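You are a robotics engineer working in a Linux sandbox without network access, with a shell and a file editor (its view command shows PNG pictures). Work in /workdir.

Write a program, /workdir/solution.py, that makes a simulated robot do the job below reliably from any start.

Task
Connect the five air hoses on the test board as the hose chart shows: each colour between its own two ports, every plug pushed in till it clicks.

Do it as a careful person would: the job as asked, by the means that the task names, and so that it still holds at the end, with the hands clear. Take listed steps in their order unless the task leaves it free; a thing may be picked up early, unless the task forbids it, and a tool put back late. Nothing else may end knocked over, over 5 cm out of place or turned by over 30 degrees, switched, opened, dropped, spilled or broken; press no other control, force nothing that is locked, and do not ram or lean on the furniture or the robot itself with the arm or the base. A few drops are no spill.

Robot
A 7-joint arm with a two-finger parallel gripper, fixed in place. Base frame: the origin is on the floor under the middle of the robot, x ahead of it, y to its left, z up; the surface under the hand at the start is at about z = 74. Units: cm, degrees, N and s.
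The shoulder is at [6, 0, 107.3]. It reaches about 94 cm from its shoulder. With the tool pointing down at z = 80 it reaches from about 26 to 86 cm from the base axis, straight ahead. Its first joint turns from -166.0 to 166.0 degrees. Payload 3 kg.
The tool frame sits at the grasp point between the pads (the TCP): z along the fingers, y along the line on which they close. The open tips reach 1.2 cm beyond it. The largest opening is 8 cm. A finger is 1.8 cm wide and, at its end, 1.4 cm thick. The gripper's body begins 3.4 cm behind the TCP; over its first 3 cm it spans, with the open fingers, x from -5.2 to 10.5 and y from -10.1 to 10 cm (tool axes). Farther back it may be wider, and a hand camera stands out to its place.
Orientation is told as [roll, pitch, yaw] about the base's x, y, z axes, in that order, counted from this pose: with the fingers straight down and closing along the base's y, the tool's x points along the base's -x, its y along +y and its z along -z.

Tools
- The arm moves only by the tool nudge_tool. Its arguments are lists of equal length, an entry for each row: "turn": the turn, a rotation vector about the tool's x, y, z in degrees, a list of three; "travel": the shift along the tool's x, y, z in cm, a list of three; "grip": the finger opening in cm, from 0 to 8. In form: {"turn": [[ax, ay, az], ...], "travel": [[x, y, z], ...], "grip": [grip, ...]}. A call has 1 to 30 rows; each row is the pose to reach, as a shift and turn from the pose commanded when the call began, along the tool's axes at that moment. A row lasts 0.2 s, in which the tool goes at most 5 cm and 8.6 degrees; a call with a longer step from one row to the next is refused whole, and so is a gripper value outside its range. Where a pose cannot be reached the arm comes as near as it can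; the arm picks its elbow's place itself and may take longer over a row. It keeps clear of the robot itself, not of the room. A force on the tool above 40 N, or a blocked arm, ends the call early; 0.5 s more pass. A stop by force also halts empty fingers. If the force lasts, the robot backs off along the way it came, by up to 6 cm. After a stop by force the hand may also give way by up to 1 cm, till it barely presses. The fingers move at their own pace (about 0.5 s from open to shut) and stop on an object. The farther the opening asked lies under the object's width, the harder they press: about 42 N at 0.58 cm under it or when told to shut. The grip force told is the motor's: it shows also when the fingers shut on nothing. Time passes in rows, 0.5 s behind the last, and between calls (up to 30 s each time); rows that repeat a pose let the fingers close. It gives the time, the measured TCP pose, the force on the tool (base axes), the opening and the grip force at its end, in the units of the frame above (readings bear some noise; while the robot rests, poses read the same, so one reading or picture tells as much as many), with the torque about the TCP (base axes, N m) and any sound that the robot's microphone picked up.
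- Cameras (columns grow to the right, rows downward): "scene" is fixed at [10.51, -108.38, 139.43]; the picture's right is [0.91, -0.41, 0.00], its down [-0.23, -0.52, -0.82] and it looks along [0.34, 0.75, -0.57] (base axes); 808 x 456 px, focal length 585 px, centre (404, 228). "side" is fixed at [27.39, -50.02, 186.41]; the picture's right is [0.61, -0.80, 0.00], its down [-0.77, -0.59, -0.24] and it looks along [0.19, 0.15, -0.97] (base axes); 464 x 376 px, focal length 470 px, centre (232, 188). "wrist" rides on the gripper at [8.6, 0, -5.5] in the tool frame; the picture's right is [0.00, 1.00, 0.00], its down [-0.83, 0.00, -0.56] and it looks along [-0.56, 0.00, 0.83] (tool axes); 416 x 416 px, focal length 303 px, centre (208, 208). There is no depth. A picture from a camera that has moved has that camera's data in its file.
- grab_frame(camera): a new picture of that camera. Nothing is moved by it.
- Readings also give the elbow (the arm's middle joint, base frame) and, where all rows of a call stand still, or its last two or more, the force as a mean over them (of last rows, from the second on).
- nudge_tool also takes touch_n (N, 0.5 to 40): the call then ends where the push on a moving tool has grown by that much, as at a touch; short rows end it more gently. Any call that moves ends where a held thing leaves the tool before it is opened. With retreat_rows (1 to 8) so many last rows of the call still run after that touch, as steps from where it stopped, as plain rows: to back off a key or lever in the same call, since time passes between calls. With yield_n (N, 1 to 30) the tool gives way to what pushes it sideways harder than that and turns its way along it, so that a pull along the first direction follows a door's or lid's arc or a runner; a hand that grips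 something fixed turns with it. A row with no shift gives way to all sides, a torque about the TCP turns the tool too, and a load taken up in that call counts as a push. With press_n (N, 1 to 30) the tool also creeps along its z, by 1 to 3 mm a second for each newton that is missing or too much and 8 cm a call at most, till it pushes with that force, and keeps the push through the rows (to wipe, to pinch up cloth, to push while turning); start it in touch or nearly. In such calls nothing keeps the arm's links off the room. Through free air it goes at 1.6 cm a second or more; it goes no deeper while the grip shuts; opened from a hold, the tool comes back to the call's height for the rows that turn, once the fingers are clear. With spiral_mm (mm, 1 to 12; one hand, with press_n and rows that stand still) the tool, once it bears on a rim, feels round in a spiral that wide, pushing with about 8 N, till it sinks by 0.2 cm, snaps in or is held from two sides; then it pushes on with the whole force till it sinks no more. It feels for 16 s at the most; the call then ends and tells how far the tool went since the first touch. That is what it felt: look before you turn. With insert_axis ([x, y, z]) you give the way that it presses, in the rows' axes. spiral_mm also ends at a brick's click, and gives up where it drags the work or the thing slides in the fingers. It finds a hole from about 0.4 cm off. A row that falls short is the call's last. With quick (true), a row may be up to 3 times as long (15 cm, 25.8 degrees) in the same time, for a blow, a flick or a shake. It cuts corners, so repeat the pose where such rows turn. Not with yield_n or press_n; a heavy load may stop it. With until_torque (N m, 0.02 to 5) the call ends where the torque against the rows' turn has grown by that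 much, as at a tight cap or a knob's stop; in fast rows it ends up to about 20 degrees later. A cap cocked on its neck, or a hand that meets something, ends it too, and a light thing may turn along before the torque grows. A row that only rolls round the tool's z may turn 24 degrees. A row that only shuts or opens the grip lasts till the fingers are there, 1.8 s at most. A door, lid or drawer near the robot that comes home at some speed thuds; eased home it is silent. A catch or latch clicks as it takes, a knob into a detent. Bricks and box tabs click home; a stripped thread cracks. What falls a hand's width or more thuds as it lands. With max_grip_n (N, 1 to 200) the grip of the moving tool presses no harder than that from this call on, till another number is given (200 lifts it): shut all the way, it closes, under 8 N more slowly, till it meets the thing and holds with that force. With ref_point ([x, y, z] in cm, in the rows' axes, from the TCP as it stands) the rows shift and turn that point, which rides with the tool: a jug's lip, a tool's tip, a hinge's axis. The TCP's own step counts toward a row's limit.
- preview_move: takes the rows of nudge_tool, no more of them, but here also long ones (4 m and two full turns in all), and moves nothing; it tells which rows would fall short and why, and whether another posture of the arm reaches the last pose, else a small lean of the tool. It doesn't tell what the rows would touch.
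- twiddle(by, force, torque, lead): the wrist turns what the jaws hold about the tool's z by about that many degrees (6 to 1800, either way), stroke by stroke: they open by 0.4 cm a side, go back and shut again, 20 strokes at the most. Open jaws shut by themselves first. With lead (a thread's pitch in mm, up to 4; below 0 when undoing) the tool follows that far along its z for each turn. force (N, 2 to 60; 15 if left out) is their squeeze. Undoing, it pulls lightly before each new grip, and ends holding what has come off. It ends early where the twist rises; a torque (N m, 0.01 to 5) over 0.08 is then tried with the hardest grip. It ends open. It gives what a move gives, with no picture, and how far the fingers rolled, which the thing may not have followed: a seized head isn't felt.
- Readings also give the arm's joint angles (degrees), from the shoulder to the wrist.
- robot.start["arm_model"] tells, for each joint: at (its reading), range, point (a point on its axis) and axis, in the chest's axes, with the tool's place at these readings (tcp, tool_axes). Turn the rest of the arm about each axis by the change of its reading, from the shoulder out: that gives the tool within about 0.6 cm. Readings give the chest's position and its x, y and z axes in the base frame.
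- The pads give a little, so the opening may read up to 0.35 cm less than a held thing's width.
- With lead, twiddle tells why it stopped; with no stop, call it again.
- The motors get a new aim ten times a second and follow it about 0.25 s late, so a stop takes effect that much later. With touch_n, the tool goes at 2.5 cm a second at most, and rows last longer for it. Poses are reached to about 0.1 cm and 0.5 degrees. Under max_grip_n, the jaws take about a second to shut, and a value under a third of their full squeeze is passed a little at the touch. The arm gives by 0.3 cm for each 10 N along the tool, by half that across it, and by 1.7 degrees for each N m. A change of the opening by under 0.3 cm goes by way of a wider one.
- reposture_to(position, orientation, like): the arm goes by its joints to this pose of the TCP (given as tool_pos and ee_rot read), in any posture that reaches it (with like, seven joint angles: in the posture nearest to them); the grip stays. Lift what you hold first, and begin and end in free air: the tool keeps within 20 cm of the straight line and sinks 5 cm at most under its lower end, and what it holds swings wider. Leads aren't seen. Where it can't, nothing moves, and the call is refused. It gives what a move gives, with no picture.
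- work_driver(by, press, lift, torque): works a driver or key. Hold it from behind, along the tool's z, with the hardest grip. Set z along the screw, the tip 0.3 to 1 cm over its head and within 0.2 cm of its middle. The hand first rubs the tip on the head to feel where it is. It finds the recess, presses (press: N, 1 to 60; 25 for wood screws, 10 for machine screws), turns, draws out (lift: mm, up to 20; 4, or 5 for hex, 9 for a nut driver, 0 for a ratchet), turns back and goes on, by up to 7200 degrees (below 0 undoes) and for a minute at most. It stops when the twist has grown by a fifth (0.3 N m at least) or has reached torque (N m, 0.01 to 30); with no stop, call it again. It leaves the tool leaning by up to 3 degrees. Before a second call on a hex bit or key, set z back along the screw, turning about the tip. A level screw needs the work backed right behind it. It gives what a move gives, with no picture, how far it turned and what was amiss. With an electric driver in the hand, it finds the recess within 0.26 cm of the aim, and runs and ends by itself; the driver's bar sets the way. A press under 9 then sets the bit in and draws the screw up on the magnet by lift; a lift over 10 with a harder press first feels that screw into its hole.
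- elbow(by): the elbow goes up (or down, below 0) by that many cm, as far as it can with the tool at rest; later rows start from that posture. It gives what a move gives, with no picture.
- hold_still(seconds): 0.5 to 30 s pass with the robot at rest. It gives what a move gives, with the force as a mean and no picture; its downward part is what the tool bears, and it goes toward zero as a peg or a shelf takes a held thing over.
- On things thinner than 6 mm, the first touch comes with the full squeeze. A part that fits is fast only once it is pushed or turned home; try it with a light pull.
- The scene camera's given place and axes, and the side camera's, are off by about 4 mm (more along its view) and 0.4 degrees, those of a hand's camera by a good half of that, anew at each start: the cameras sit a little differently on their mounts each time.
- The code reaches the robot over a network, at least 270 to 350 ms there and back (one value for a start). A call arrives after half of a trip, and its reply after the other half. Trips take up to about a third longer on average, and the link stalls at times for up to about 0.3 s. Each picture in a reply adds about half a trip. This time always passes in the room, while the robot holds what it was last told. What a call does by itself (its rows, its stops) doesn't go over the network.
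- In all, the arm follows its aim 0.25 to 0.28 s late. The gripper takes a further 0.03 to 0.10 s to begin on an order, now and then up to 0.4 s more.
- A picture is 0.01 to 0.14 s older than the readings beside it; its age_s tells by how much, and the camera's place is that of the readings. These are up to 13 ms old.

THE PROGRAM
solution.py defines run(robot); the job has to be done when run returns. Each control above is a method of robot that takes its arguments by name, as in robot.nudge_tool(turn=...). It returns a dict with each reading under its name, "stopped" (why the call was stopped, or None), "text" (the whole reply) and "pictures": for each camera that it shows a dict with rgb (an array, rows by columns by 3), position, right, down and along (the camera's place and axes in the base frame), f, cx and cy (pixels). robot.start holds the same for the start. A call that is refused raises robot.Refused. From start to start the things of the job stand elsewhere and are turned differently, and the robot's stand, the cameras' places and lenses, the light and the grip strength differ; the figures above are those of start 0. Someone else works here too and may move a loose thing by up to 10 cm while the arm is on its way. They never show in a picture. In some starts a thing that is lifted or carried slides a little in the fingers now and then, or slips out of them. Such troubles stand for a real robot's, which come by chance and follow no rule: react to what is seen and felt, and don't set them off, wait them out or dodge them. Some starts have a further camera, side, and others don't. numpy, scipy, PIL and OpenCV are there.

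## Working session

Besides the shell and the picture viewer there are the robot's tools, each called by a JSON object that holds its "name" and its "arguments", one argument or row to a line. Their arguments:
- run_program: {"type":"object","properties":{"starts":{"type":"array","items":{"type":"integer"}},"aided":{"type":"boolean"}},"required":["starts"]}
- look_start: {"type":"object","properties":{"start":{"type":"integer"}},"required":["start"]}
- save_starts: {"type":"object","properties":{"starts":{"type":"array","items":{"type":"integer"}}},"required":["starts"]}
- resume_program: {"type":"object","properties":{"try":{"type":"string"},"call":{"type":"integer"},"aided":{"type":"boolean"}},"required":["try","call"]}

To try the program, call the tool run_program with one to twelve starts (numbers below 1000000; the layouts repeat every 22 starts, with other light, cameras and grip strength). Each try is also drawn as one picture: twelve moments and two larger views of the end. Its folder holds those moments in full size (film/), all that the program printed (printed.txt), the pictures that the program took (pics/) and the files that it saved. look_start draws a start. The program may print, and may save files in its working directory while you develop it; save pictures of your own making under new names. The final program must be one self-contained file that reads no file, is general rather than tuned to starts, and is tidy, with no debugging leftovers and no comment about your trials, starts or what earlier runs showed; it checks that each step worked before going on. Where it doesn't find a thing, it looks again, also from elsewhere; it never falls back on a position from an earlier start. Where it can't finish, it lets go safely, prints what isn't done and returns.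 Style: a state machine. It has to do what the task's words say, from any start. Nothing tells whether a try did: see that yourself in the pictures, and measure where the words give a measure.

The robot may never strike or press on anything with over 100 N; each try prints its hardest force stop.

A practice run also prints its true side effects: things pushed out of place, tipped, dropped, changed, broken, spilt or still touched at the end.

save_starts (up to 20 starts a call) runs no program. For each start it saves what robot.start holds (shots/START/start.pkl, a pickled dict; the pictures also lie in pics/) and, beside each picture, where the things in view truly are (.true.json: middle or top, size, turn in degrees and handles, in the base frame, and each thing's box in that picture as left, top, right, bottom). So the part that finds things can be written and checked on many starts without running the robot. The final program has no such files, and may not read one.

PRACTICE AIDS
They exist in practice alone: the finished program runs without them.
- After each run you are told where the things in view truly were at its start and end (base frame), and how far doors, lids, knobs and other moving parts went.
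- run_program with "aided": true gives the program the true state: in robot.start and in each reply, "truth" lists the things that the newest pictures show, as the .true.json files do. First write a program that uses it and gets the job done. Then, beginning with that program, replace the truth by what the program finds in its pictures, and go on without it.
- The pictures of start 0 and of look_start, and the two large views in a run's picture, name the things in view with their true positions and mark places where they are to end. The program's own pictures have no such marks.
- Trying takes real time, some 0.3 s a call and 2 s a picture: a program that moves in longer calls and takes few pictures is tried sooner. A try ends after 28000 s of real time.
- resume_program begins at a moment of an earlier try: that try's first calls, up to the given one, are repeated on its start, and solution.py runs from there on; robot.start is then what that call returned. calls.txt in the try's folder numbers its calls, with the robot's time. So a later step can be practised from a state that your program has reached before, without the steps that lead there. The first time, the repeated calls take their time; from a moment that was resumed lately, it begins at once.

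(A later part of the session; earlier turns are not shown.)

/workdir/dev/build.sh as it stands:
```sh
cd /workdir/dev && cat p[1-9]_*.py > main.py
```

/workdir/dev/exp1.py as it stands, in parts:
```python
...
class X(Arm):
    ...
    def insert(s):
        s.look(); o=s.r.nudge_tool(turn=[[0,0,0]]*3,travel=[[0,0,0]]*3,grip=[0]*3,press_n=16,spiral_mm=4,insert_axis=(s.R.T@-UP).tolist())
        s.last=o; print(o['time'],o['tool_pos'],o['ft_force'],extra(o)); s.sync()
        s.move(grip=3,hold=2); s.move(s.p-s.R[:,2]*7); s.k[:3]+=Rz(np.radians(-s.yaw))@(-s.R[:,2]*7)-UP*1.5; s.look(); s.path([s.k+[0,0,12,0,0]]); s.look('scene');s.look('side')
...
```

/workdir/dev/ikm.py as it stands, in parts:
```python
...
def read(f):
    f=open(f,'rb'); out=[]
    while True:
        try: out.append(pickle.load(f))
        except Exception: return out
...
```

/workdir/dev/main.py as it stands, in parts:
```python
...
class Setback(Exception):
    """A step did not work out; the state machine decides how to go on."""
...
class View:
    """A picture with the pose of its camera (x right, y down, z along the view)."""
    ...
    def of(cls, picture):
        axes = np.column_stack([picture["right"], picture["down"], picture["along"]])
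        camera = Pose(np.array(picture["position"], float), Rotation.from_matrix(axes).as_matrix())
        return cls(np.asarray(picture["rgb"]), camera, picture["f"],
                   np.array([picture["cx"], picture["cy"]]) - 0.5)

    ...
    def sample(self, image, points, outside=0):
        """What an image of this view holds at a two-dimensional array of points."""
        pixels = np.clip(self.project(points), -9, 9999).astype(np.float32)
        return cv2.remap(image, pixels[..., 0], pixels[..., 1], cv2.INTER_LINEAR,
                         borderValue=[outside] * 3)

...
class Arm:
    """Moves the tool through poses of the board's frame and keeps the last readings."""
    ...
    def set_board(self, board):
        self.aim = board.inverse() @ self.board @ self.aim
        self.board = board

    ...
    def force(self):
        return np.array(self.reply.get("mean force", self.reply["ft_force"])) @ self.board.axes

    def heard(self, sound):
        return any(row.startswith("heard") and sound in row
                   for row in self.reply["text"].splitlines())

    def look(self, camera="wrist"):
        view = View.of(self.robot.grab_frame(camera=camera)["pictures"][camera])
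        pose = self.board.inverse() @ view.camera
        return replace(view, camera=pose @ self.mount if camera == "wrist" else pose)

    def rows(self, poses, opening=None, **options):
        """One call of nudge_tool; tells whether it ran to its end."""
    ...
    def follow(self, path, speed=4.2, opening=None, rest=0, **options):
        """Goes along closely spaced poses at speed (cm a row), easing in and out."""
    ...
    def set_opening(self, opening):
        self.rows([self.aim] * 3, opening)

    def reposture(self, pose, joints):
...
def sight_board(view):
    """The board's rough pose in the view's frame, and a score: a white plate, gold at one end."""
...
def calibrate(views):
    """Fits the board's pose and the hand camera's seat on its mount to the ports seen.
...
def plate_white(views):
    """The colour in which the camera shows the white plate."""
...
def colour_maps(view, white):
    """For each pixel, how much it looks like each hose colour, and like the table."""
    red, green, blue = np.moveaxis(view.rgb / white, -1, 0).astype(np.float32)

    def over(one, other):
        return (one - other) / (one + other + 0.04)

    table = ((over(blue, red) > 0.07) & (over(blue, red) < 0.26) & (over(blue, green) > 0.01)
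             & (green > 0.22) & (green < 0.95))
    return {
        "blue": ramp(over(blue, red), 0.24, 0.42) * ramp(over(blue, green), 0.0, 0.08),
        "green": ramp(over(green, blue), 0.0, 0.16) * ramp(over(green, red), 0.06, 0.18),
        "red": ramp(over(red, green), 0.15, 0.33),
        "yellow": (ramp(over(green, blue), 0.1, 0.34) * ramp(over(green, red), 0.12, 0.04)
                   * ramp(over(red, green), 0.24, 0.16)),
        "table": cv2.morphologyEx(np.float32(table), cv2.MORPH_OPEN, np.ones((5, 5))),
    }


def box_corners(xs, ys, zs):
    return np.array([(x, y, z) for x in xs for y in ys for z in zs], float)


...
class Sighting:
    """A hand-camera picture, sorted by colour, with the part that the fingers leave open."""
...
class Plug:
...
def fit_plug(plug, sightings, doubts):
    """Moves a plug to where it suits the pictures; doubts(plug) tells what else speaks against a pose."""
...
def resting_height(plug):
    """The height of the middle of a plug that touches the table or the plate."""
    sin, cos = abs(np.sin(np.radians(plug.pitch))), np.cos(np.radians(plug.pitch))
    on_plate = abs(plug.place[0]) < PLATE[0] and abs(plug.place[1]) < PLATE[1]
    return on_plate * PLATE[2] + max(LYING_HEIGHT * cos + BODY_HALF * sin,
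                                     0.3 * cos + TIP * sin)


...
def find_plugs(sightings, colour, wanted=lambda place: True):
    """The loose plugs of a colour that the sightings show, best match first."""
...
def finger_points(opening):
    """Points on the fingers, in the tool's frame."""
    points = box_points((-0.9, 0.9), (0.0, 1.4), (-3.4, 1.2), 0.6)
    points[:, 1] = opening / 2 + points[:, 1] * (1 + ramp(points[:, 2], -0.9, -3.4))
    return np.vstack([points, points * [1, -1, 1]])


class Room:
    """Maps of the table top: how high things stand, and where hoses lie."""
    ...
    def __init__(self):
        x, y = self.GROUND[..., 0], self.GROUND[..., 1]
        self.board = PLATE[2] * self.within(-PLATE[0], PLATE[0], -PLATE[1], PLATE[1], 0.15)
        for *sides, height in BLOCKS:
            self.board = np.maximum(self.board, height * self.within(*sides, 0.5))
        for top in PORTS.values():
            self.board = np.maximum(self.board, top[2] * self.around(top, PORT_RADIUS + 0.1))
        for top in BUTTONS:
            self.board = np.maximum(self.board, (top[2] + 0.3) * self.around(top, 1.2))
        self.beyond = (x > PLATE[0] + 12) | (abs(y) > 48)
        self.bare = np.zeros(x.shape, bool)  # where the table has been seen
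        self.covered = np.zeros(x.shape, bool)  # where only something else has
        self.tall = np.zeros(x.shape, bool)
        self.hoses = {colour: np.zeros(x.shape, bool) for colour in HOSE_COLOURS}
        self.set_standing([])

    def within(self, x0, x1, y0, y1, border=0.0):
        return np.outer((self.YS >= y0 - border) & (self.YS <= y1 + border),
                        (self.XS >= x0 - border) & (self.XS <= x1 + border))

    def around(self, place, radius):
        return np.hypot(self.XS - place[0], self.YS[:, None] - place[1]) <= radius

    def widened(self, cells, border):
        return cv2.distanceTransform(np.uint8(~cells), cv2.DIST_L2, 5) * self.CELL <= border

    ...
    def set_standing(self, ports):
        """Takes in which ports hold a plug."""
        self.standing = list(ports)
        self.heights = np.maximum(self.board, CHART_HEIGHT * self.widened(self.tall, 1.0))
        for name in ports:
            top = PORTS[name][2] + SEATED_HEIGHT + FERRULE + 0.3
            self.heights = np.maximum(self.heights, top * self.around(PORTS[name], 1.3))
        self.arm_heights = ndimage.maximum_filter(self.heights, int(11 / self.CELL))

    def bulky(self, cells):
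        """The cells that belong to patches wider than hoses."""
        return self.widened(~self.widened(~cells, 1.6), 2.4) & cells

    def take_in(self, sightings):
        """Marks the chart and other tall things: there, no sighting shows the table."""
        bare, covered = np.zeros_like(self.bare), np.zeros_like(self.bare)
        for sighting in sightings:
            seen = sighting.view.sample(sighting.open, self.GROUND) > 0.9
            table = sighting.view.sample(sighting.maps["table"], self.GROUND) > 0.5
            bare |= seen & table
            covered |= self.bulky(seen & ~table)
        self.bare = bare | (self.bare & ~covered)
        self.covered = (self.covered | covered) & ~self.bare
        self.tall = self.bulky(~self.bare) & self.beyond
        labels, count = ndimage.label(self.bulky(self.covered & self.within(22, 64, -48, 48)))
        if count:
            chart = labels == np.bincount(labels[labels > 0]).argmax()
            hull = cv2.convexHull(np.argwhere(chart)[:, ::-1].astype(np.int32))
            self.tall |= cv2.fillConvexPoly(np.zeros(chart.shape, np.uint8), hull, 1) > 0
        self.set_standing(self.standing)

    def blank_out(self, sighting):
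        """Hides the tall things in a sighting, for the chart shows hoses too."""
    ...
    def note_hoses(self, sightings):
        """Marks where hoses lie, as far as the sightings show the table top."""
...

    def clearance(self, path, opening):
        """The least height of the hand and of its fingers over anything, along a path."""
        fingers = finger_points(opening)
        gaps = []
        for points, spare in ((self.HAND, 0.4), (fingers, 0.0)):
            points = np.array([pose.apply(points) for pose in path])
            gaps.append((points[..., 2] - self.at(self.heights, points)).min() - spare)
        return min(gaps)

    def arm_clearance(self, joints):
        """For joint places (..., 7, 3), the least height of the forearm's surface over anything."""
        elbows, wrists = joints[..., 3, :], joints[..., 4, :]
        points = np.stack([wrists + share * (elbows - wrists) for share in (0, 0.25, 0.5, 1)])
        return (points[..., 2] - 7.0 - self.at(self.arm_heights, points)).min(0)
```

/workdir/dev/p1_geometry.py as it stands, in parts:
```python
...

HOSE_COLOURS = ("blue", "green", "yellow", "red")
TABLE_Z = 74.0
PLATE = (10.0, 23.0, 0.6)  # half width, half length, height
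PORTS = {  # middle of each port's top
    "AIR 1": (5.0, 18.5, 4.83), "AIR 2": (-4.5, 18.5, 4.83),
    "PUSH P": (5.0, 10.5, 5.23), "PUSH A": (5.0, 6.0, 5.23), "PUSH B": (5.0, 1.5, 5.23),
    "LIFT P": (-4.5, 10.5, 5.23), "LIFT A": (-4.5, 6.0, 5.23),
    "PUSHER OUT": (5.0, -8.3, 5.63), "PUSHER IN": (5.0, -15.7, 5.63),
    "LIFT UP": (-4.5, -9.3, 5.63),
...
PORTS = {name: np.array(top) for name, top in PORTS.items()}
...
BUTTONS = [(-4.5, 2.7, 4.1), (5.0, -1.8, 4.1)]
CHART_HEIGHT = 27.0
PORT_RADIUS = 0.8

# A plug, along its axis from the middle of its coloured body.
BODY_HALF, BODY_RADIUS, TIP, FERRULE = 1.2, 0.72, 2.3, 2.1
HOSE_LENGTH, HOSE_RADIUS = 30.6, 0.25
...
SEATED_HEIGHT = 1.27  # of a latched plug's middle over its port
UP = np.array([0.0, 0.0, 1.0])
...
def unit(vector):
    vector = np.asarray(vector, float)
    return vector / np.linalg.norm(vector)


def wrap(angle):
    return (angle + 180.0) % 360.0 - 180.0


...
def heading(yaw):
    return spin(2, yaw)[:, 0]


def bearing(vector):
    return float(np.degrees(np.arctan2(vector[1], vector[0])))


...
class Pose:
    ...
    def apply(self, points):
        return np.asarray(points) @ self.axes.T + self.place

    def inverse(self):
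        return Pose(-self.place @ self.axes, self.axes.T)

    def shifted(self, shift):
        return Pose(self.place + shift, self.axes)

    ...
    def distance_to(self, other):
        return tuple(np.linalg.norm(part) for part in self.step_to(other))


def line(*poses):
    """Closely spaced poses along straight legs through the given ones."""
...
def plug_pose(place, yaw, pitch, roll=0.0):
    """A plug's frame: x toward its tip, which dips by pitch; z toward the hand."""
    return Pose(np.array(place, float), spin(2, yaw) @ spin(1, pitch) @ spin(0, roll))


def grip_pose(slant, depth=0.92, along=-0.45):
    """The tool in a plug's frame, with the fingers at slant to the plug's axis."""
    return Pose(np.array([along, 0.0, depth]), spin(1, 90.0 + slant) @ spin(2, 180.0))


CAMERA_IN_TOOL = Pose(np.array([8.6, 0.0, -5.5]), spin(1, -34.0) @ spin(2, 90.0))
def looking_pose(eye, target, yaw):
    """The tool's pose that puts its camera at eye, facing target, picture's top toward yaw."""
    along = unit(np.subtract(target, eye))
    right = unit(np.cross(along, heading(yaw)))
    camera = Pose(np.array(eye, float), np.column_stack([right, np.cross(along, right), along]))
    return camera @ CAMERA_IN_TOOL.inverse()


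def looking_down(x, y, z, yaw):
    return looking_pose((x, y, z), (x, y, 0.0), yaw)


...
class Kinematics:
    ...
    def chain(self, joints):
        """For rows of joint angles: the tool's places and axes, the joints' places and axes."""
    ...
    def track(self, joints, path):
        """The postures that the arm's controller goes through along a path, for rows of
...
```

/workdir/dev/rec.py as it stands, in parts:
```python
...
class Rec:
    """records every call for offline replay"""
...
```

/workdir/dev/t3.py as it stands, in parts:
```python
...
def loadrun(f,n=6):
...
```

View /workdir/v/a.png

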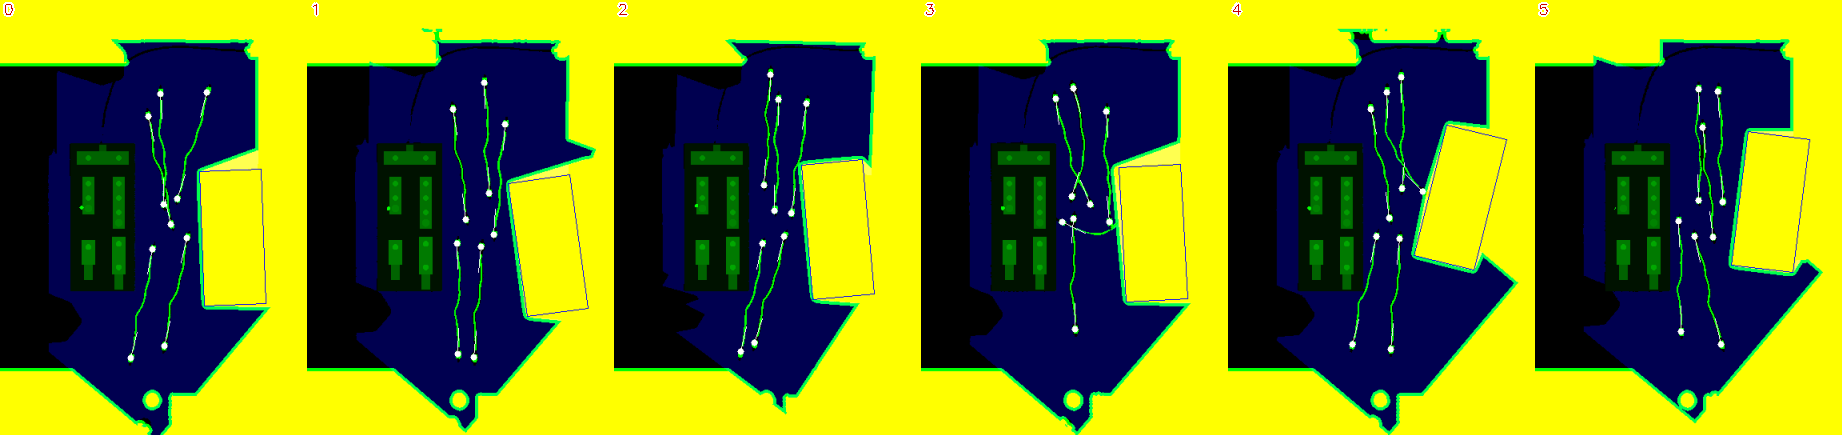

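```bash
cd /workdir/dev && python3 - <<'E'
s=open('p5_room.py').read()
s=s.replace("self.beyond = (x > PLATE[0] + 12) | (abs(y) > 48)","self.beyond = (x > 22) | (abs(y) > 58)")
s=s.replace("self.tall = self.bulky(~self.bare) & self.beyond","self.tall = (self.bulky(~self.bare) & self.beyond\n                     | self.bulky(self.covered) & ~self.within(-32, 22, -48, 48)\n                     & self.within(-12, 64, -68, 68))")
s=s.replace("""        self.arm_heights = ndimage.maximum_filter(self.heights, int(11 / self.CELL))
""","""        self.arm_heights = ndimage.maximum_filter(self.heights, int(11 / self.CELL))
        loops = sum(self.around(PORTS[name], 12) for name in ports) > 0
        self.travel_heights = np.maximum(self.arm_heights, LOOP_HEIGHT * loops)
""")
a=s.index("    def clearance"); b=s.index("    def arm_clearance")
s=s[:a]+'''    def clearance(self, path, opening, heights=None):
        """The least height of the hand and of its fingers over anything, along a path."""
        heights = self.heights if heights is None else heights
        gaps = []
        for points, spare in ((self.HAND, 0.4), (finger_points(opening), 0.0)):
            points = np.array([pose.apply(points) for pose in path])
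            gaps.append((points[..., 2] - self.at(heights, points)).min() - spare)
        return min(gaps)

    def clutter(self, plug, others):
        """Heights of the loose plugs, and of the hoses, around one plug."""
        offset = self.GROUND - plug.place
        own = ((abs(offset @ heading(plug.yaw + 90)) < 1.15)
               & (abs(offset @ heading(plug.yaw)) < 4.5))
        hoses = self.thin & ~self.widened(own, 0.4)
        for colour, cells in self.hoses.items():
            hoses |= cells & ~own if colour == plug.colour else cells
        plugs = np.zeros(own.shape, bool)
        for other in others:
            if np.linalg.norm(other.place - plug.place) > 1.1:
                for along in (-0.7, 0.0, 0.7):
                    plugs |= self.around(other.place + along * other.axis, 0.85)
        return 1.3 * plugs, 2 * HOSE_RADIUS * hoses

'''+s[b:]
s=s.replace("""        self.covered = (self.covered | covered) & ~self.bare
""","""        self.covered = (self.covered | covered) & ~self.bare
        self.supply |= ~self.bare & self.within(-6, 22, 22, 56) & np.logical_or.reduce(
            [sighting.view.sample(sighting.maps["black"] * sighting.open, self.GROUND) > 0.5
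             for sighting in sightings])
""").replace("        self.tall = np.zeros(x.shape, bool)\n","        self.tall = np.zeros(x.shape, bool)\n        self.supply = np.zeros(x.shape, bool)  # the black supply hose\n")
s=s.replace("hoses = self.thin & ~self.widened(own, 0.4)","hoses = self.supply.copy()")
s=s.replace("        self.heights = np.maximum(self.board, CHART_HEIGHT * self.widened(self.tall, 1.0))\n","        self.heights = np.maximum(self.board, CHART_HEIGHT * self.widened(self.tall, 1.0))\n        self.heights = np.maximum(self.heights, 0.8 * self.supply)\n").replace("hoses = self.supply.copy()","hoses = np.zeros(own.shape, bool)")
open('p5_room.py','w').write(s)
s=open('p4_plugs.py').read()
s=s.replace('''        "table": cv2''','''        "black": np.float32(np.maximum(red, np.maximum(green, blue)) < 0.4),
        "table": cv2''')
open('p4_plugs.py','w').write(s)
s=open('p1_geometry.py').read()
s=s.replace("CHART_HEIGHT = 27.0\n","CHART_HEIGHT = 27.0\nLOOP_HEIGHT = 24.0  # of a connected hose\n")
s=s.replace("HOSE_COLOURS = (",'''
@dataclass(frozen=True)
class Step:
    """One plug to be pushed in.

    The hand leans toward one of the given bearings at the port.  If the hose's other plug
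    is still loose, it is laid down toward one of the trails, where it can be picked up.
    """
    colour: str
    port: str
    partner: str  # the port for the hose's other plug
    leans: tuple
    trails: tuple = ()


# The hose chart, in an order that leaves the hand room at every port.
STEPS = [
    Step("blue", "LIFT P", "AIR 2", (-65, -55, -45), (62, 55, 68, 48, 42)),
    Step("blue", "AIR 2", "LIFT P", (20, 10, 0, 30)),
    Step("green", "LIFT UP", "LIFT A", (70, 60, 80), (-100, -90, -110, -80)),
    Step("green", "LIFT A", "LIFT UP", (0, -10, 10)),
    Step("blue", "PUSH P", "AIR 1", (-55, -45, -35), (65, 70, 58, 75)),
    Step("blue", "AIR 1", "PUSH P", (20, 10, 0, 30)),
    Step("red", "PUSH A", "PUSHER OUT", (-55, -45, -35), (60, 65, 55, 70)),
    Step("yellow", "PUSHER IN", "PUSH B", (65, 55, 75), (-100, -90, -110, -80)),
    Step("red", "PUSHER OUT", "PUSH A", (-5, -12, 5)),
    Step("yellow", "PUSH B", "PUSHER IN", (0, -10, 10)),
]
HOSE_COLOURS = (''')
open('p1_geometry.py','w').write(s)
E
cat > p6_plan.py <<'E'
# ----------------------------------------------------------------- planning

TRAVEL_HEIGHT = 38.0
CARRY_HEIGHT = 46.0  # a hose hangs clear of the table from here
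HOVER = TIP + 0.5  # a held plug's middle over its port, before the push
TRAIL_LENGTH = 26.5  # from a port to where the loose end of its hose comes to rest
WIDE, NARROW = 3.2, 2.3  # openings around a plug
ENOUGH_ROOM = 5.0  # degrees that each joint keeps from its ends


def sweep(keys, grip):
    """The tool's way while a held plug goes through keys of x, y, z, yaw, pitch and roll."""
    keys = np.array(keys, float)
    path = [plug_pose(keys[0, :3], *keys[0, 3:]) @ grip]
    for start, end in zip(keys, keys[1:]):
        change = end - start
        count = int(max(np.linalg.norm(change[:3]) / 1.5, np.linalg.norm(change[3:]) / 4)) + 1
        for key in start + np.outer(np.arange(1, count + 1) / count, change):
            path.append(plug_pose(key[:3], *key[3:]) @ grip)
    return path


@dataclass
class Grasp:
    """A way to hold a plug."""
    plug: Plug
    roll: float
    grip: Pose
    opening: float
    cost: float = 0.0

    @property
    def key(self):
        return [*self.plug.place, self.plug.yaw, self.plug.pitch, self.roll]

    @property
    def frame(self):
        return plug_pose(self.plug.place, *self.key[3:])

    @property
    def pose(self):
        return self.frame @ self.grip

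    @property
    def hover(self):
        """Where the hand takes its last look: straight back from the plug, or straight up."""
        back = self.frame.axes[:, 2] if self.plug.pitch < 45 else -self.pose.axes[:, 2]
        return self.pose.shifted(5.5 * back)


class Planner:
    """Works out ways for the hand that touch nothing and that the arm can follow."""

    def __init__(self, arm, room):
        self.arm, self.room = arm, room
        self.loose = []  # the loose plugs as last seen

    def follow_up(self, path, joints):
        """For rows of starting postures: how good each is for a path, and where it ends."""
        kinematics, board = self.arm.kinematics, self.arm.board
        history, room = kinematics.track(joints, [board @ pose for pose in path])
        places = kinematics.chain(history.reshape(-1, 7))[2].reshape(len(path), -1, 7, 3)
        gap = self.room.arm_clearance(board.inverse().apply(places)).min(0)
        return np.minimum(room, ENOUGH_ROOM + 3 * gap), history[-1]

    def postures_for(self, path):
        """Postures at a path's start from which the arm can follow it, best first, with merits."""
        joints = self.arm.kinematics.postures(self.arm.board @ path[0])
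        if not len(joints):
            return []
        room = self.follow_up(path, joints)[0]
        merit = (np.minimum(room, 22) - 0.06 * abs(joints[:, 2]) - 0.04 * abs(joints[:, 4])
                 - 0.015 * abs(joints - self.arm.joints).sum(1))
        return [(merit[k], joints[k]) for k in np.argsort(-merit) if room[k] > ENOUGH_ROOM]

    def room_from_here(self, path):
        return self.follow_up(line(self.arm.aim, path[0]) + path, self.arm.joints[None])[0][0]

    def swing_is_free(self, joints):
        """Whether the hand stays over everything while the joints go to a posture."""
        kinematics, to_board = self.arm.kinematics, self.arm.board.inverse()
        places, axes, points, _ = kinematics.chain(np.linspace(self.arm.joints, joints, 25))
        path = [to_board @ Pose(*pose) for pose in zip(places, axes)]
        return (self.room.clearance(path, 8.0, self.room.travel_heights) > 0
                and self.room.arm_clearance(to_board.apply(points)).min() > 0)

    def grasps(self, plug):
        """The ways to grasp a plug in which the hand touches nothing else, best first."""
        plugs, hoses = self.room.clutter(plug, self.loose)
        heights = np.maximum(self.room.heights, plugs)
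        holds = [(38, 0.75), (38, 0.96), (42, 0.96), (46, 0.96), (50, 0.96)]
        found = []
        for roll in (0, -12, 12, -25, 25, -45, 45):
            for rank, (slant, depth) in enumerate(holds):
                for opening in (WIDE, NARROW):
                    grasp = Grasp(plug, roll, grip_pose(slant, depth), opening)
                    if self.room.clearance([grasp.pose], opening, heights) < 0.08:
                        continue
                    tips = np.vstack([grasp.pose.apply(finger_points(gap))
                                      for gap in (1.5, 2.5, opening + 0.3)])
                    pinched = (tips[:, 2] < self.room.at(hoses, tips)).any()
                    grasp.cost = (rank + abs(roll) / 5 + 3 * (opening == NARROW) + 20 * pinched
                                  + 4 * (slant > 42) + 4 * (slant > 46))
                    if self.room.clearance(line(grasp.pose, grasp.hover), opening, heights) > 0:
                        found.append(grasp)
        return sorted(found, key=lambda grasp: grasp.cost)

    def way_down(self, grasp):
        """From the height of travel by a view from the side to the hover over a plug.

        Returns the way to the side view and the way on from there.
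        """
        hover = grasp.hover
        for side, rise in ((7, 3), (-7, 3), (7, 9), (-7, 9), (4, 5), (-4, 5), (0, 5)):
            aside = hover.shifted(side * hover.axes[:, 1] + rise * UP - 2 * heading(grasp.plug.yaw))
            top = aside.shifted(UP * (TRAVEL_HEIGHT - aside.place[2]))
            legs = line(top, aside), line(aside, hover)
            if self.room.clearance(legs[0][::2] + legs[1], 8.0) > 1.0:
                yield legs

    def ways_up(self, grasp):
        """Ways to lift a free hose by a grasped plug until it hangs."""
        place, (yaw, pitch, roll) = grasp.plug.place, grasp.key[3:]
        toward_board = unit(np.append((np.array([8.0, 0.0]) - place[:2]), 0))
        back = -heading(yaw)
        for drift in (back, unit(back + toward_board), toward_board, 0 * back):
            keys = [grasp.key, [*(place + UP * 4), yaw, pitch, roll]]
            for far, height, dip in ((3, 13, 15), (10, 27, 40), (15, CARRY_HEIGHT, 55)):
                keys.append([*(place + far * drift)[:2], height, yaw, max(dip, pitch), roll])
            path = sweep(keys, grasp.grip)
            if self.room.clearance(path[3:], 1.3) > 0.5:
                yield path

    def fits_port(self, port, lean, grip):
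        """Whether the hand has room to push a plug home and to let go of it."""
        top = PORTS[port]
        path = sweep([[*(top + UP * rise), lean, 90, 0] for rise in (HOVER, SEATED_HEIGHT)], grip)
        heights = np.where(self.room.around(top, PORT_RADIUS + 0.2), 0, self.room.heights)
        shaken = [path[-1].shifted(0.3 * heading(angle)) for angle in range(0, 360, 90)]
        return self.room.clearance(path + shaken, NARROW + 0.3, heights) > 0

    def ways_across(self, step, grasp):
        """Ways to bring the loose end of a hose, whose other end is plugged in, over its port."""
        anchor, top = PORTS[step.partner], PORTS[step.port]
        place, (yaw, pitch, roll) = grasp.plug.place, grasp.key[3:]
        start, end = bearing(place - anchor), bearing(top - anchor)
        far, near = (np.linalg.norm((point - anchor)[:2]) for point in (place, top))
        inward = -heading(start) * np.clip(far - 22, 0, 4)
        for lean in step.leans + tuple(range(-20, -111, -15)) + (30, 45, 60, 75):
            if not self.fits_port(step.port, lean, grasp.grip):
                continue
            turn = wrap(lean - yaw)
            before = top + 4 * heading(lean) + UP * (HOVER + 5)
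            arrive = bearing(before - anchor)
            for swing in (11, 8, 14):
                keys = [grasp.key, [*(place + inward + UP * 6), yaw, pitch + 3, roll]]
                for share, radius, height, dip in ((0.25, 18, 14, 45), (0.55, swing, 17, 65),
                                                   (0.8, (swing + near) / 2, 16, 82)):
                    middle = anchor + min(radius, max(far, near)) * heading(
                        start + share * (arrive - start))
                    keys.append([*middle[:2], height, yaw + share * turn, max(dip, pitch),
                                 roll * (1 - share)])
                keys += [[*before, yaw + turn, 90, 0], [*(top + UP * (HOVER + 1.5)), yaw + turn, 90, 0],
                         [*(top + UP * HOVER), yaw + turn, 90, 0]]
                path = sweep(keys, grasp.grip)
                if self.room.clearance(path[4:-3], 1.3) > 0.3:
                    yield path
                    break

    def fetch(self, step, plug, tethered):
        """The best way to pick a plug up: its cost, the grasp, the posture and the way down."""
        best = None
        for grasp in self.grasps(plug)[:1] + self.grasps(plug)[3:4]:
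            ways_on = self.ways_across(step, grasp) if tethered else self.ways_up(grasp)
            for rank, onward in zip(range(4), ways_on):
                for _, legs in zip(range(2), self.way_down(grasp)):
                    path = legs[0][::2] + legs[1] + line(grasp.hover, grasp.pose) + onward
                    for merit, _ in self.postures_for(path)[:1]:
                        cost = grasp.cost + 2 * rank - merit
                        if best is None or cost < best[0]:
                            best = cost, grasp, legs, path
                if best is not None and best[0] < grasp.cost - 5:
                    return best
        return best

    def way_to_lay(self, step, grip):
        """From the carrying height down to a port, so that the hose's loose end comes to rest
        where it can be picked up."""
        top = PORTS[step.port]
        second = next(other for other in STEPS if other.port == step.partner)
        standing = self.room.standing
        options = []
        for rank, trail in enumerate(step.trails or (-100, 65)):
            rest = Plug(step.colour, np.append((top + TRAIL_LENGTH * heading(trail))[:2], 1.1),
                        trail, 21)
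            plugs, hoses = self.room.clutter(rest, self.loose)
            crowd = sum((np.maximum(plugs, hoses / 4) + self.room.supply)[
                self.room.around(rest.place, radius)].max() for radius in (2, 3.5, 5))
            options.append((rank + 4 * crowd, trail, rest))
        fallback = None
        for _, trail, rest in sorted(options, key=lambda option: option[0]):
            for lean in step.leans + (-20, -10, 0):
                roll = wrap(trail + 180 - lean)
                if abs(roll) > 95 or not self.fits_port(step.port, lean, grip):
                    continue
                keys = [[*(top + far * heading(trail))[:2], height, trail + 180, pitch, roll]
                        for far, height, pitch in ((19, CARRY_HEIGHT, 60), (19, 28, 60), (9, 17, 80),
                                                   (0, top[2] + HOVER + 3, 90),
                                                   (0, top[2] + HOVER, 90))]
                path = sweep(keys, grip)
                if self.room.clearance(path[:-3], 1.3) < 0.3 or not self.postures_for(path):
                    continue
                fallback = fallback or path
                self.room.set_standing(standing + [step.port])
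                can_go_on = self.fetch(second, rest, True)
                self.room.set_standing(standing)
                if can_go_on:
                    return path
                break
        return fallback

    def way_out(self):
        """From between the ports back along the fingers, then up to the height of travel."""
        here = self.arm.aim
        options = []
        for back, rise in ((12, 3), (8, 5), (6, 3), (4, 1), (0, 3)):
            clear = here.shifted(-back * here.axes[:, 2] + rise * UP)
            top = clear.shifted(UP * max(TRAVEL_HEIGHT - clear.place[2], 0))
            path = line(here, clear, top)
            if self.room.clearance(path[3:], NARROW + 0.3) > 0.3:
                options.append((min(self.room_from_here(path), ENOUGH_ROOM), -len(options), path))
        return max(options)[2] if options else line(here, here.shifted(UP * 25))


E
cat > p7_job.py <<'E'
# -------------------------------------------------------- the state machine


def log(*words):
    pass


class Job:
    """Each state is a method that acts, checks the result and returns the next state."""

    MAX_SETBACKS = 7  # for one port

    def __init__(self, robot):
        self.arm = Arm(robot)
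        self.room = Room()
        self.planner = Planner(self.arm, self.room)
        self.white = np.full(3, 200.0)
        self.seated = []  # the ports that hold their plug
        self.setbacks = dict.fromkeys(PORTS, 0)
        self.step = self.grasp = self.legs = self.grip = self.port_pose = None

    def run(self):
        state = self.find_board
        while state is not None:
            log("==", state.__name__, self.arm.reply["time"], self.step and self.step.port)
            try:
                state = state()
            except Setback as setback:
                print("%s: %s" % (self.step.port if self.step else "board", setback))
                log("SETBACK", setback)
                state = self.recover if self.step else None

    # ---- helpers

    @property
    def tethered(self):
        return self.step.partner in self.seated

    def sight(self):
        sighting = Sighting(self.arm.look(), self.white, self.arm.width)
        return sighting

    def rise(self, height=TRAVEL_HEIGHT):
        here = self.arm.aim
        if here.place[2] < height - 2:
            self.arm.follow([here.shifted(UP * (height - here.place[2]))])

    def travel(self, path):
        """Brings the raised hand to a path's start, in a posture that suits the whole path."""
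        postures = self.planner.postures_for(path)
        free = [joints for _, joints in postures if self.planner.swing_is_free(joints)]
        for joints in free[:4]:
            if self.arm.reposture(path[0], joints):
                log("  posture", joints.round(), self.arm.joints, self.arm.reply["time"])
                return
        middle = looking_down(5, 5, 58, self.view_yaw(5, 5))
        for _, joints in self.planner.postures_for([middle])[:4]:
            if self.planner.swing_is_free(joints) and self.arm.reposture(middle, joints):
                break
        for _, joints in self.planner.postures_for(path)[:8]:
            if self.planner.swing_is_free(joints) and self.arm.reposture(path[0], joints):
                log("  posture by the middle", joints.round(), self.arm.reply["time"])
                return
        raise Setback("found no way for the arm")

    def view_yaw(self, x, y, turn=-105):
        """A yaw for looking down at a place that keeps the wrist well bent."""
        shoulder = self.arm.board.inverse().apply(self.arm.kinematics.shoulder)
        return bearing(np.array([x, y]) - shoulder[:2]) + turn

    def look_from(self, poses):
        """Pictures from several poses in the free space over the table."""
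        self.rise()
        top = poses[0].shifted(UP * max(TRAVEL_HEIGHT - poses[0].place[2], 0))
        path = line(self.arm.aim, *poses)
        if (self.planner.room_from_here(path) < 2 * ENOUGH_ROOM
                or self.room.clearance(path[::2], 8.0) < 3):
            self.travel(line(top, *poses))
        views = []
        for pose in poses:
            self.arm.follow([pose], opening=8.0, rest=1)
            views.append(self.arm.look())
        return views

    def survey(self, spots):
        """Looks down on some spots, and brings the maps and the list of loose plugs up to date."""
        if np.linalg.norm(self.arm.aim.place[:2] - spots[-1]) < np.linalg.norm(
                self.arm.aim.place[:2] - spots[0]):
            spots = spots[::-1]
        views = self.look_from([looking_down(x, y, 47, self.view_yaw(x, y)) for x, y in spots])
        self.take_in(views)

    def take_in(self, views):
        sightings = [Sighting(view, self.white, 8.0) for view in views]
        self.room.take_in(sightings)
        for sighting in sightings:
            self.room.blank_out(sighting)
        self.room.note_hoses(sightings)
        self.note_plugs(sightings, [plug for colour in HOSE_COLOURS
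                                    for plug in find_plugs(sightings, colour, self.may_be_loose)])

    def may_be_loose(self, place):
        return not self.room.at(self.room.covered & self.room.tall, place) and not (
            place[2] > 5 and any(np.linalg.norm(PORTS[port][:2] - place[:2]) < 1.5
                                 for port in self.seated)) and place[2] < 9

    def note_plugs(self, sightings, plugs):
        unseen = [plug for plug in self.planner.loose if not any(
            sighting.at(sighting.open, plug.place + box_corners((-2, 2), (-2, 2), (0,))).min() > 0.5
            for sighting in sightings) and all(
                np.linalg.norm(plug.place - other.place) > 1.5 for other in plugs)]
        self.planner.loose = plugs + unseen
        log("  loose", ["%s %s %d %d %.2f" % (p.colour[0], p.place.round(1), p.yaw, p.pitch, p.match) for p in plugs], len(unseen))

    def held_grip(self):
        """Where the plug sits between the fingers now, or None if there is none."""
        if not 0.9 < self.arm.width < 1.7:
            return None
        sighting = self.sight()
        sighting.view = replace(sighting.view, camera=self.grip @ CAMERA_IN_TOOL @ self.arm.mount)
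        sighting.open[:] = 1

        def doubts(plug):
            return np.array([plug.place[2] * 3, plug.pitch / 4, plug.yaw / 4])

        fits = [fit_plug(Plug(self.step.colour, np.array([along, 0, 0]), 0, 0), [sighting], doubts)
                for along in (0.0, -0.7, 0.7)]
        plug = max(fits, key=lambda fit: fit.match)
        log("  held", plug.place.round(2), round(plug.yaw, 1), round(plug.pitch, 1), round(plug.swell, 2), round(plug.match, 2), self.arm.width, truth=("held", self.arm.pose @ self.grip.inverse(), self.step.colour))
        if plug.match < 0.6:
            return None
        return Pose(np.array([plug.place[0], 0, 0]), np.eye(3)).inverse() @ self.grip

    # ---- states

    def find_board(self):
        """Finds the board roughly in the fixed camera, then exactly with the hand's."""
        arm = self.arm
        arm.set_board(sight_board(View.of(arm.robot.start["pictures"]["scene"]))[0])
        self.room.tall = self.room.within(26, 64, -68, 68)
        self.room.set_standing([])
        views = self.look_from([
            looking_pose((-2, -2, 37), (0, 0, 5), self.view_yaw(0, 0, -165)),
            looking_pose((-1, 10, 23), (0, 8, 5), self.view_yaw(0, 8, -115)),
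            looking_pose((6, -12, 23), (0, -6, 5), self.view_yaw(0, -8, -70)),
            looking_down(14, -24, 47, self.view_yaw(14, -24)),
            looking_down(18, 4, 47, self.view_yaw(18, 4)),
            looking_down(16, 34, 47, self.view_yaw(16, 34))])
        board, arm.mount, agreeing = calibrate(views)
        log("  calibration", agreeing, board.place.round(2), arm.mount.place.round(2))
        if agreeing < 15:
            raise Setback("did not find the board's ports")
        arm.set_board(arm.board @ board)
        views = [replace(view, camera=board.inverse() @ view.camera @ arm.mount) for view in views]
        self.white = plate_white(views)
        self.take_in(views[3:])
        self.fresh = True
        return self.next_step

    def next_step(self):
        todo = [step for step in STEPS if step.port not in self.seated
                and self.setbacks[step.port] < self.MAX_SETBACKS]
        self.step = todo[0] if todo else None
        return self.find_plug if todo else self.finish

    def find_plug(self):
        """Looks for the plug to be taken next and plans how to get at it."""
        step = self.step
        if self.tethered:
            anchor = PORTS[step.partner]
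            spot = self.trail[:2] if self.trail is not None else anchor[:2]
            spot = anchor[:2] + 0.85 * (spot - anchor[:2])
            self.survey([spot + [5, 0], spot - [5, 0]])
        elif not self.fresh:
            self.survey([(14, -24), (18, 4), (16, 34)])
        self.fresh = False
        plugs = [plug for plug in self.planner.loose if plug.colour == step.colour]
        if self.tethered:
            def strain(plug):
                away = plug.place - anchor
                return abs(np.linalg.norm(away[:2]) - TRAIL_LENGTH) / 5 + abs(wrap(plug.yaw - bearing(away))) / 30
            plugs = sorted(plugs, key=strain)[:1]
        plans = [plan for plan in (self.planner.fetch(step, plug, self.tethered) for plug in plugs) if plan]
        log("  plans", [(round(p[0], 1), str(p[1].plug), p[1].cost) for p in plans], "of", len(plugs))
        if not plans:
            raise Setback("no %s plug within reach" % step.colour)
        _, self.grasp, self.legs, path = min(plans, key=lambda plan: plan[0] - 0.1 * plan[1].plug.place[1] * (step.port == "LIFT P"))
        self.travel(path)
        return self.inspect

    def inspect(self):
        """Measures the plug from close by, from two sides."""
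        sightings = []
        for leg in self.legs:
            self.arm.go(leg, opening=6.0, rest=2)
            sightings.append(self.sight())
        rough = self.grasp.plug
        plugs = find_plugs(sightings, rough.colour, lambda place: np.linalg.norm((place - rough.place)[:2]) < 5)
        plugs = [plug for plug in plugs if abs(wrap(plug.yaw - rough.yaw)) < 40 and plug.match > 0.75]
        if not plugs:
            raise Setback("the %s is no longer there" % rough)
        plug = min(plugs, key=lambda plug: np.linalg.norm(plug.place - rough.place))
        log("  close", plug.place.round(2), round(plug.yaw, 1), round(plug.pitch, 1), round(plug.match, 2), truth=("plug", plug_pose(plug.place, plug.yaw, plug.pitch), plug.colour))
        if plug.place[2] < resting_height(replace(plug, pitch=0)) + 0.15 and plug.pitch < 6:
            plug = replace(plug, pitch=0, place=np.append(plug.place[:2], resting_height(replace(plug, pitch=0))))
        self.room.note_hoses(sightings)
        self.planner.loose = [other for other in self.planner.loose if other is not rough]
        for grasp in self.planner.grasps(plug)[:6]:
            ways = self.planner.ways_across(self.step, grasp) if self.tethered else self.planner.ways_up(grasp)
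            for way in ways:
                if self.planner.room_from_here(line(grasp.hover, grasp.pose) + way) > 3:
                    self.grasp, self.onward = grasp, way
                    log("  grasp", grasp.cost, grasp.roll, grasp.grip.place, grasp.opening)
                    return self.take
        raise Setback("cannot get at the %s" % plug)

    def take(self):
        """Closes the fingers on the plug."""
        arm, grasp = self.arm, self.grasp
        near = grasp.pose.shifted((grasp.hover.place - grasp.pose.place) * 0.4)
        arm.go(line(arm.aim, grasp.hover, near), 2.0, opening=grasp.opening, rest=2)
        arm.follow([grasp.pose], 0.45, rest=1, touch_n=6)
        short = arm.pose.distance_to(grasp.pose)[0]
        log("  down", round(short, 2), arm.force.round(1))
        if short > 0.25:
            raise Setback("the fingers met something on their way to the plug")
        arm.set_opening(0.0)
        self.grip = grasp.grip
        if self.held_grip() is None:
            raise Setback("the fingers missed the plug")
        return self.carry

    def carry(self):
        """Brings the plug over its port."""
        arm = self.arm
        arm.go(self.onward, 2.5, rest=2)
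        if not self.tethered:
            path = self.planner.way_to_lay(self.step, self.grip)
            if path is None:
                raise Setback("found no way to the port")
            self.travel(path)
            self.trail = PORTS[self.step.port] + TRAIL_LENGTH * unit(np.append(((path[0] @ self.grip.inverse()).place - PORTS[self.step.port])[:2], 0))
            log("  trail", self.trail.round(1))
            arm.go(path, 2.2, rest=2)
        return self.push

    def push(self):
        """Pushes the plug in till it clicks."""
        arm, top = self.arm, PORTS[self.step.port]
        hover = arm.aim @ self.grip.inverse()
        grip = self.held_grip()
        if grip is None:
            raise Setback("lost the plug")
        lean = bearing(hover.axes[:, 2])
        for offset in (0.0, 0.5, -0.5):
            start = plug_pose(top + UP * HOVER + offset * heading(lean), lean, 90) @ grip
            arm.go([start], 1.0, rest=1)
            down = (-UP @ arm.aim.axes).tolist()
            arm.rows([arm.aim] * 3, press_n=16, spiral_mm=4, insert_axis=down)
            at = (arm.pose @ grip.inverse()).place - top
            clicked = arm.heard("snap")
            log("  pushed", at.round(2), clicked, arm.force.round(1), arm.reply["time"])
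            if not clicked and at[2] < TIP - 0.25:
                arm.rows([arm.aim] * 8, press_n=21, insert_axis=down)
                at = (arm.pose @ grip.inverse()).place - top
                clicked = arm.heard("snap")
                log("  again", at.round(2), clicked, arm.force.round(1), arm.reply["time"])
            if clicked or at[2] < SEATED_HEIGHT + 0.15:
                return self.let_go
            arm.go([arm.aim.shifted(UP * (HOVER - at[2]))], 1.0)
        raise Setback("the plug did not go in")

    def let_go(self):
        """Opens the fingers, draws back and looks at the plug."""
        arm, step = self.arm, self.step
        arm.set_opening(NARROW + 0.3)
        path = self.planner.way_out()
        arm.go(path[:5], 2.0, rest=1)
        arm.set_opening(5.0)
        sighting = self.sight()
        top = PORTS[step.port]
        plug = fit_plug(Plug(step.colour, top + UP * SEATED_HEIGHT, 0, 90), [sighting],
                        lambda plug: np.append(30 * (plug.place - top)[:2], plug.pitch - 90))
        log("  stands", (plug.place - top).round(2), round(plug.match, 2), truth=("plug", plug_pose(plug.place, 0, 90), plug.colour))
        self.seated.append(step.port)
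        self.room.set_standing(self.seated)
        arm.follow(path[4:])
        log("  out", scene=True)
        return self.next_step

    def recover(self):
        """Lets go and clears the table, to try the step afresh."""
        self.setbacks[self.step.port] += 4
        self.arm.set_opening(WIDE)
        self.arm.follow(self.planner.way_out(), 2.5)
        return self.next_step

    def finish(self):
        self.rise()
        missing = [step.port for step in STEPS if step.port not in self.seated]
        print("Not done: " + ", ".join(missing) if missing else "All five hoses are connected.")
        return None


def run(robot):
    Job(robot).run()
E
sed -i 's/^def log(\*words):/def log(*words, **more):/' p7_job.py
sh build.sh
cat > wrap.py <<'E'
"""dev wrapper: records calls, writes log.txt, compares with the truth when aided"""
import sys,time,traceback,numpy as np
import main,rec
def go(robot,setup=None,scene=True):
    R=rec.Rec(robot); f=open('log.txt','w')
    rec.print=lambda *a:(print(*a,file=f),f.flush())
    job=main.Job(R)
    def log(*w,truth=None,scene=False):
        w=list(w)
        if truth and 'truth' in getattr(R,'last',{}):
            kind,pose,col=truth; B=job.arm.board.inverse()
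            T=[B.apply(t['centre']) for t in R.last['truth'] if t['name']==col+' hose plug']
            if T:
                c=min(T,key=lambda c:np.linalg.norm(c-pose.place)); w+=['| truth in its frame',(pose.inverse().apply(c)-[.1,0,0]).round(2)]
        if scene and SC: job.arm.look('scene')
        print('[%d]'%R.n,*w,file=f); f.flush()
    SC=scene; main.log=log
    if setup: setup(job)
    try: job.run()
    except Exception: traceback.print_exc(file=f); f.flush(); print(traceback.format_exc()[-600:])
E
cat > ../solution.py <<'E'
import sys; sys.path.insert(0,'/workdir/dev')
import wrap,main
def run(robot):
    wrap.go(robot)
E
cat > t7.py <<'E'
from t3 import *
import main
class Fake:
    def __init__(s,start): s.start=start
main.log=lambda *a,**k:None
for f in sorted(glob.glob('/workdir/runs/013*/rec.pkl')):
    L,R,V,board,m,info=loadrun(f); J=Job(Fake(L[0][2])); J.arm.set_board(board); J.white=plate_white(V); J.take_in(V[3:]); print(f[14:26],board.inverse().apply(J.arm.kinematics.shoulder).round())
    for p in J.planner.loose:
        t=time.time(); p.place[2]=.65; p.pitch=0
        pl=J.planner.fetch(STEPS[0],p,False); print('   ',p,round(p.yaw),len(J.planner.grasps(p)),pl and (round(pl[0],1),pl[1].cost),round(time.time()-t,1))
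    for st in STEPS:
        if st.trails:
            t=time.time(); path=J.planner.way_to_lay(st,grip_pose(42,.96)); 
            print('  lay',st.port,path and (round(bearing((path[0]@grip_pose(42,.96).inverse()).place-PORTS[st.port])),round(bearing(path[-1].axes[:,0]))),round(time.time()-t,1),end=';')
        J.room.set_standing(J.room.standing+[st.port])
    print()
E
python3 t7.py
```

```text
013_start10/ [-41.  23.  33.]
    blue plug at [18.1 38.7  0.6] 94 6 (np.float64(-14.4), np.float64(2.0)) 0.2
    blue plug at [19.1  4.2  0.6] -90 6 (np.float64(10.0), np.float64(22.0)) 0.2
    blue plug at [15.7 -9.9  0.6] 79 0 None 0.2
    blue plug at [  8.9 -43.8   0.6] -103 6 None 0.5
    green plug at [23.4  5.8  0.6] -107 0 None 0.2
    green plug at [32.7 39.2  0.6] 74 6 (np.float64(-6.4), np.float64(2.0)) 0.3
    yellow plug at [21.4 -2.2  0.6] -78 0 None 0.2
    yellow plug at [14.3 31.6  0.6] 103 6 (np.float64(-14.8), np.float64(2.0)) 0.2
    red plug at [ 19.3 -40.1   0.6] -104 6 None 0.7
    red plug at [26.4 -6.3  0.6] 78 0 None 0.2
  lay LIFT P (62, -65) 0.9;  lay LIFT UP (-100, 70) 0.5;  lay PUSH P (65, -55) 1.6;  lay PUSH A (70, -55) 2.0;  lay PUSHER IN (-110, 65) 0.5;
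013_start11/ [-30.  25.  33.]
    blue plug at [29.9 29.   0.6] 86 0 None 0.2
    blue plug at [26.3 -5.3  0.6] -93 0 None 0.2
    blue plug at [15.  -8.1  0.6] 90 0 None 0.2
    blue plug at [ 15.2 -42.6   0.6] -91 6 (np.float64(-1.8), np.float64(2.0)) 0.5
    green plug at [23.4 42.1  0.6] 92 6 (np.float64(-13.8), np.float64(2.0)) 0.2
    green plug at [24.8  7.6  0.6] -89 0 None 0.2
    yellow plug at [13.7 33.8  0.6] 98 6 (np.float64(-14.0), np.float64(2.0)) 0.2
    yellow plug at [17.7 -0.5  0.6] -83 4 (np.float64(-10.2), np.float64(7.0)) 0.2
    red plug at [22.4 -9.2  0.6] 85 6 (np.float64(-14.0), np.float64(2.0)) 0.2
    red plug at [ 20.2 -43.6   0.6] -95 6 None 0.7
  lay LIFT P (62, -65) 1.0;  lay LIFT UP (-100, 70) 0.5;  lay PUSH P (58, -55) 0.9;  lay PUSH A (60, -55) 1.1;  lay PUSHER IN (-100, 65) 0.5;
013_start16/ [-30.  34.  33.]
    blue plug at [14.4 -8.2  0.6] 78 0 None 0.1
    blue plug at [  7.5 -41.9   0.6] -103 6 None 0.5
    blue plug at [19.3 36.8  0.6] 90 6 (np.float64(-11.1), np.float64(5.0)) 0.2
    blue plug at [18.1  2.2  0.6] -91 0 None 0.2
    green plug at [28.  35.6  0.6] 82 0 None 0.2
    green plug at [23.4  1.3  0.6] -98 0 None 0.2
    yellow plug at [14.9 10.2  0.6] -92 4 (np.float64(-10.6), np.float64(7.0)) 0.2
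    yellow plug at [16.8 44.7  0.6] 89 2 (np.float64(-3.6), np.float64(12.0)) 0.2
    red plug at [ 11.9 -39.2   0.6] -107 6 None 0.7
    red plug at [21.2 -5.8  0.6] 75 0 None 0.2
  lay LIFT P (62, -65) 0.7;  lay LIFT UP (-100, 70) 0.5;  lay PUSH P (75, -55) 0.9;  lay PUSH A (65, -55) 1.2;  lay PUSHER IN (-110, 65) 0.5;
013_start19/ [-41.  23.  33.]
    blue plug at [26.  33.2  0.6] 93 0 None 0.1
    blue plug at [12.2 -1.4  0.6] 154 0 None 0.1
    blue plug at [26.8 -1.3  0.6] -85 0 None 0.1
    green plug at [10.  37.   0.6] 99 6 (np.float64(-14.8), np.float64(2.0)) 0.2
    green plug at [20.8  4.2  0.6] -68 0 None 0.1
    yellow plug at [15.2  6.5  0.6] -106 0 None 0.1
    yellow plug at [15.5 40.4  0.6] 106 6 (np.float64(-14.3), np.float64(2.0)) 0.2
    red plug at [ 16.2 -34.9   0.6] -89 6 None 0.7
    red plug at [15.6 -0.3  0.6] 87 0 None 0.1
  lay LIFT P (48, -65) 0.8;  lay LIFT UP (-100, 70) 0.4;  lay PUSH P (58, -55) 0.8;  lay PUSH A (60, -55) 1.6;  lay PUSHER IN (-110, 65) 0.5;
013_start2/r [-30.  20.  33.]
    blue plug at [29.   8.   0.6] -45 0 None 0.1
    blue plug at [14.3 -6.   0.6] 78 0 None 0.1
    blue plug at [  6.9 -39.7   0.6] -104 6 (np.float64(-12.9), np.float64(2.0)) 0.2
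    blue plug at [17.6 39.2  0.6] 92 6 (np.float64(-14.8), np.float64(2.0)) 0.2
    green plug at [22.3  9.2  0.6] -97 0 None 0.1
    green plug at [22.  43.8  0.6] 90 6 (np.float64(-9.6), np.float64(2.0)) 0.2
    yellow plug at [12.7 34.   0.6] 102 6 (np.float64(-15.7), np.float64(2.0)) 0.2
    yellow plug at [18.5 -0.   0.6] -82 0 None 0.1
    red plug at [ 18.9 -41.    0.6] -96 6 (np.float64(-4.5), np.float64(2.0)) 0.2
    red plug at [21.6 -6.6  0.6] 85 0 None 0.1
  lay LIFT P (62, -65) 0.9;  lay LIFT UP (-100, 70) 0.5;  lay PUSH P (58, -55) 0.9;  lay PUSH A (65, -55) 2.1;  lay PUSHER IN (-100, 65) 0.6;
013_start3/r [-42. -10.  33.]
    blue plug at [19.1  5.5  0.6] -89 6 (np.float64(-13.1), np.float64(2.0)) 0.2
    blue plug at [ 13.7 -35.6   0.6] -90 6 (np.float64(-13.8), np.float64(2.0)) 0.2
    blue plug at [19.1 40.   0.6] 93 6 (np.float64(0.6), np.float64(2.0)) 0.5
    blue plug at [12.9 -1.1  0.6] 91 0 None 0.1
    green plug at [25.2 39.5  0.6] 92 6 None 0.4
    green plug at [26.6  5.   0.6] -88 0 None 0.1
    yellow plug at [23.5 -6.2  0.6] -84 0 None 0.1
    yellow plug at [20.4 28.2  0.6] 97 6 (np.float64(7.4), np.float64(22.0)) 0.2
    red plug at [17.8 -6.   0.6] 103 0 None 0.1
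    red plug at [ 26.1 -39.5   0.6] -77 6 (np.float64(-13.9), np.float64(2.0)) 0.2
  lay LIFT P (62, -65) 0.7;  lay LIFT UP (-100, 70) 0.5;  lay PUSH P None 0.3;  lay PUSH A None 0.2;  lay PUSHER IN (-100, 65) 0.5;
```

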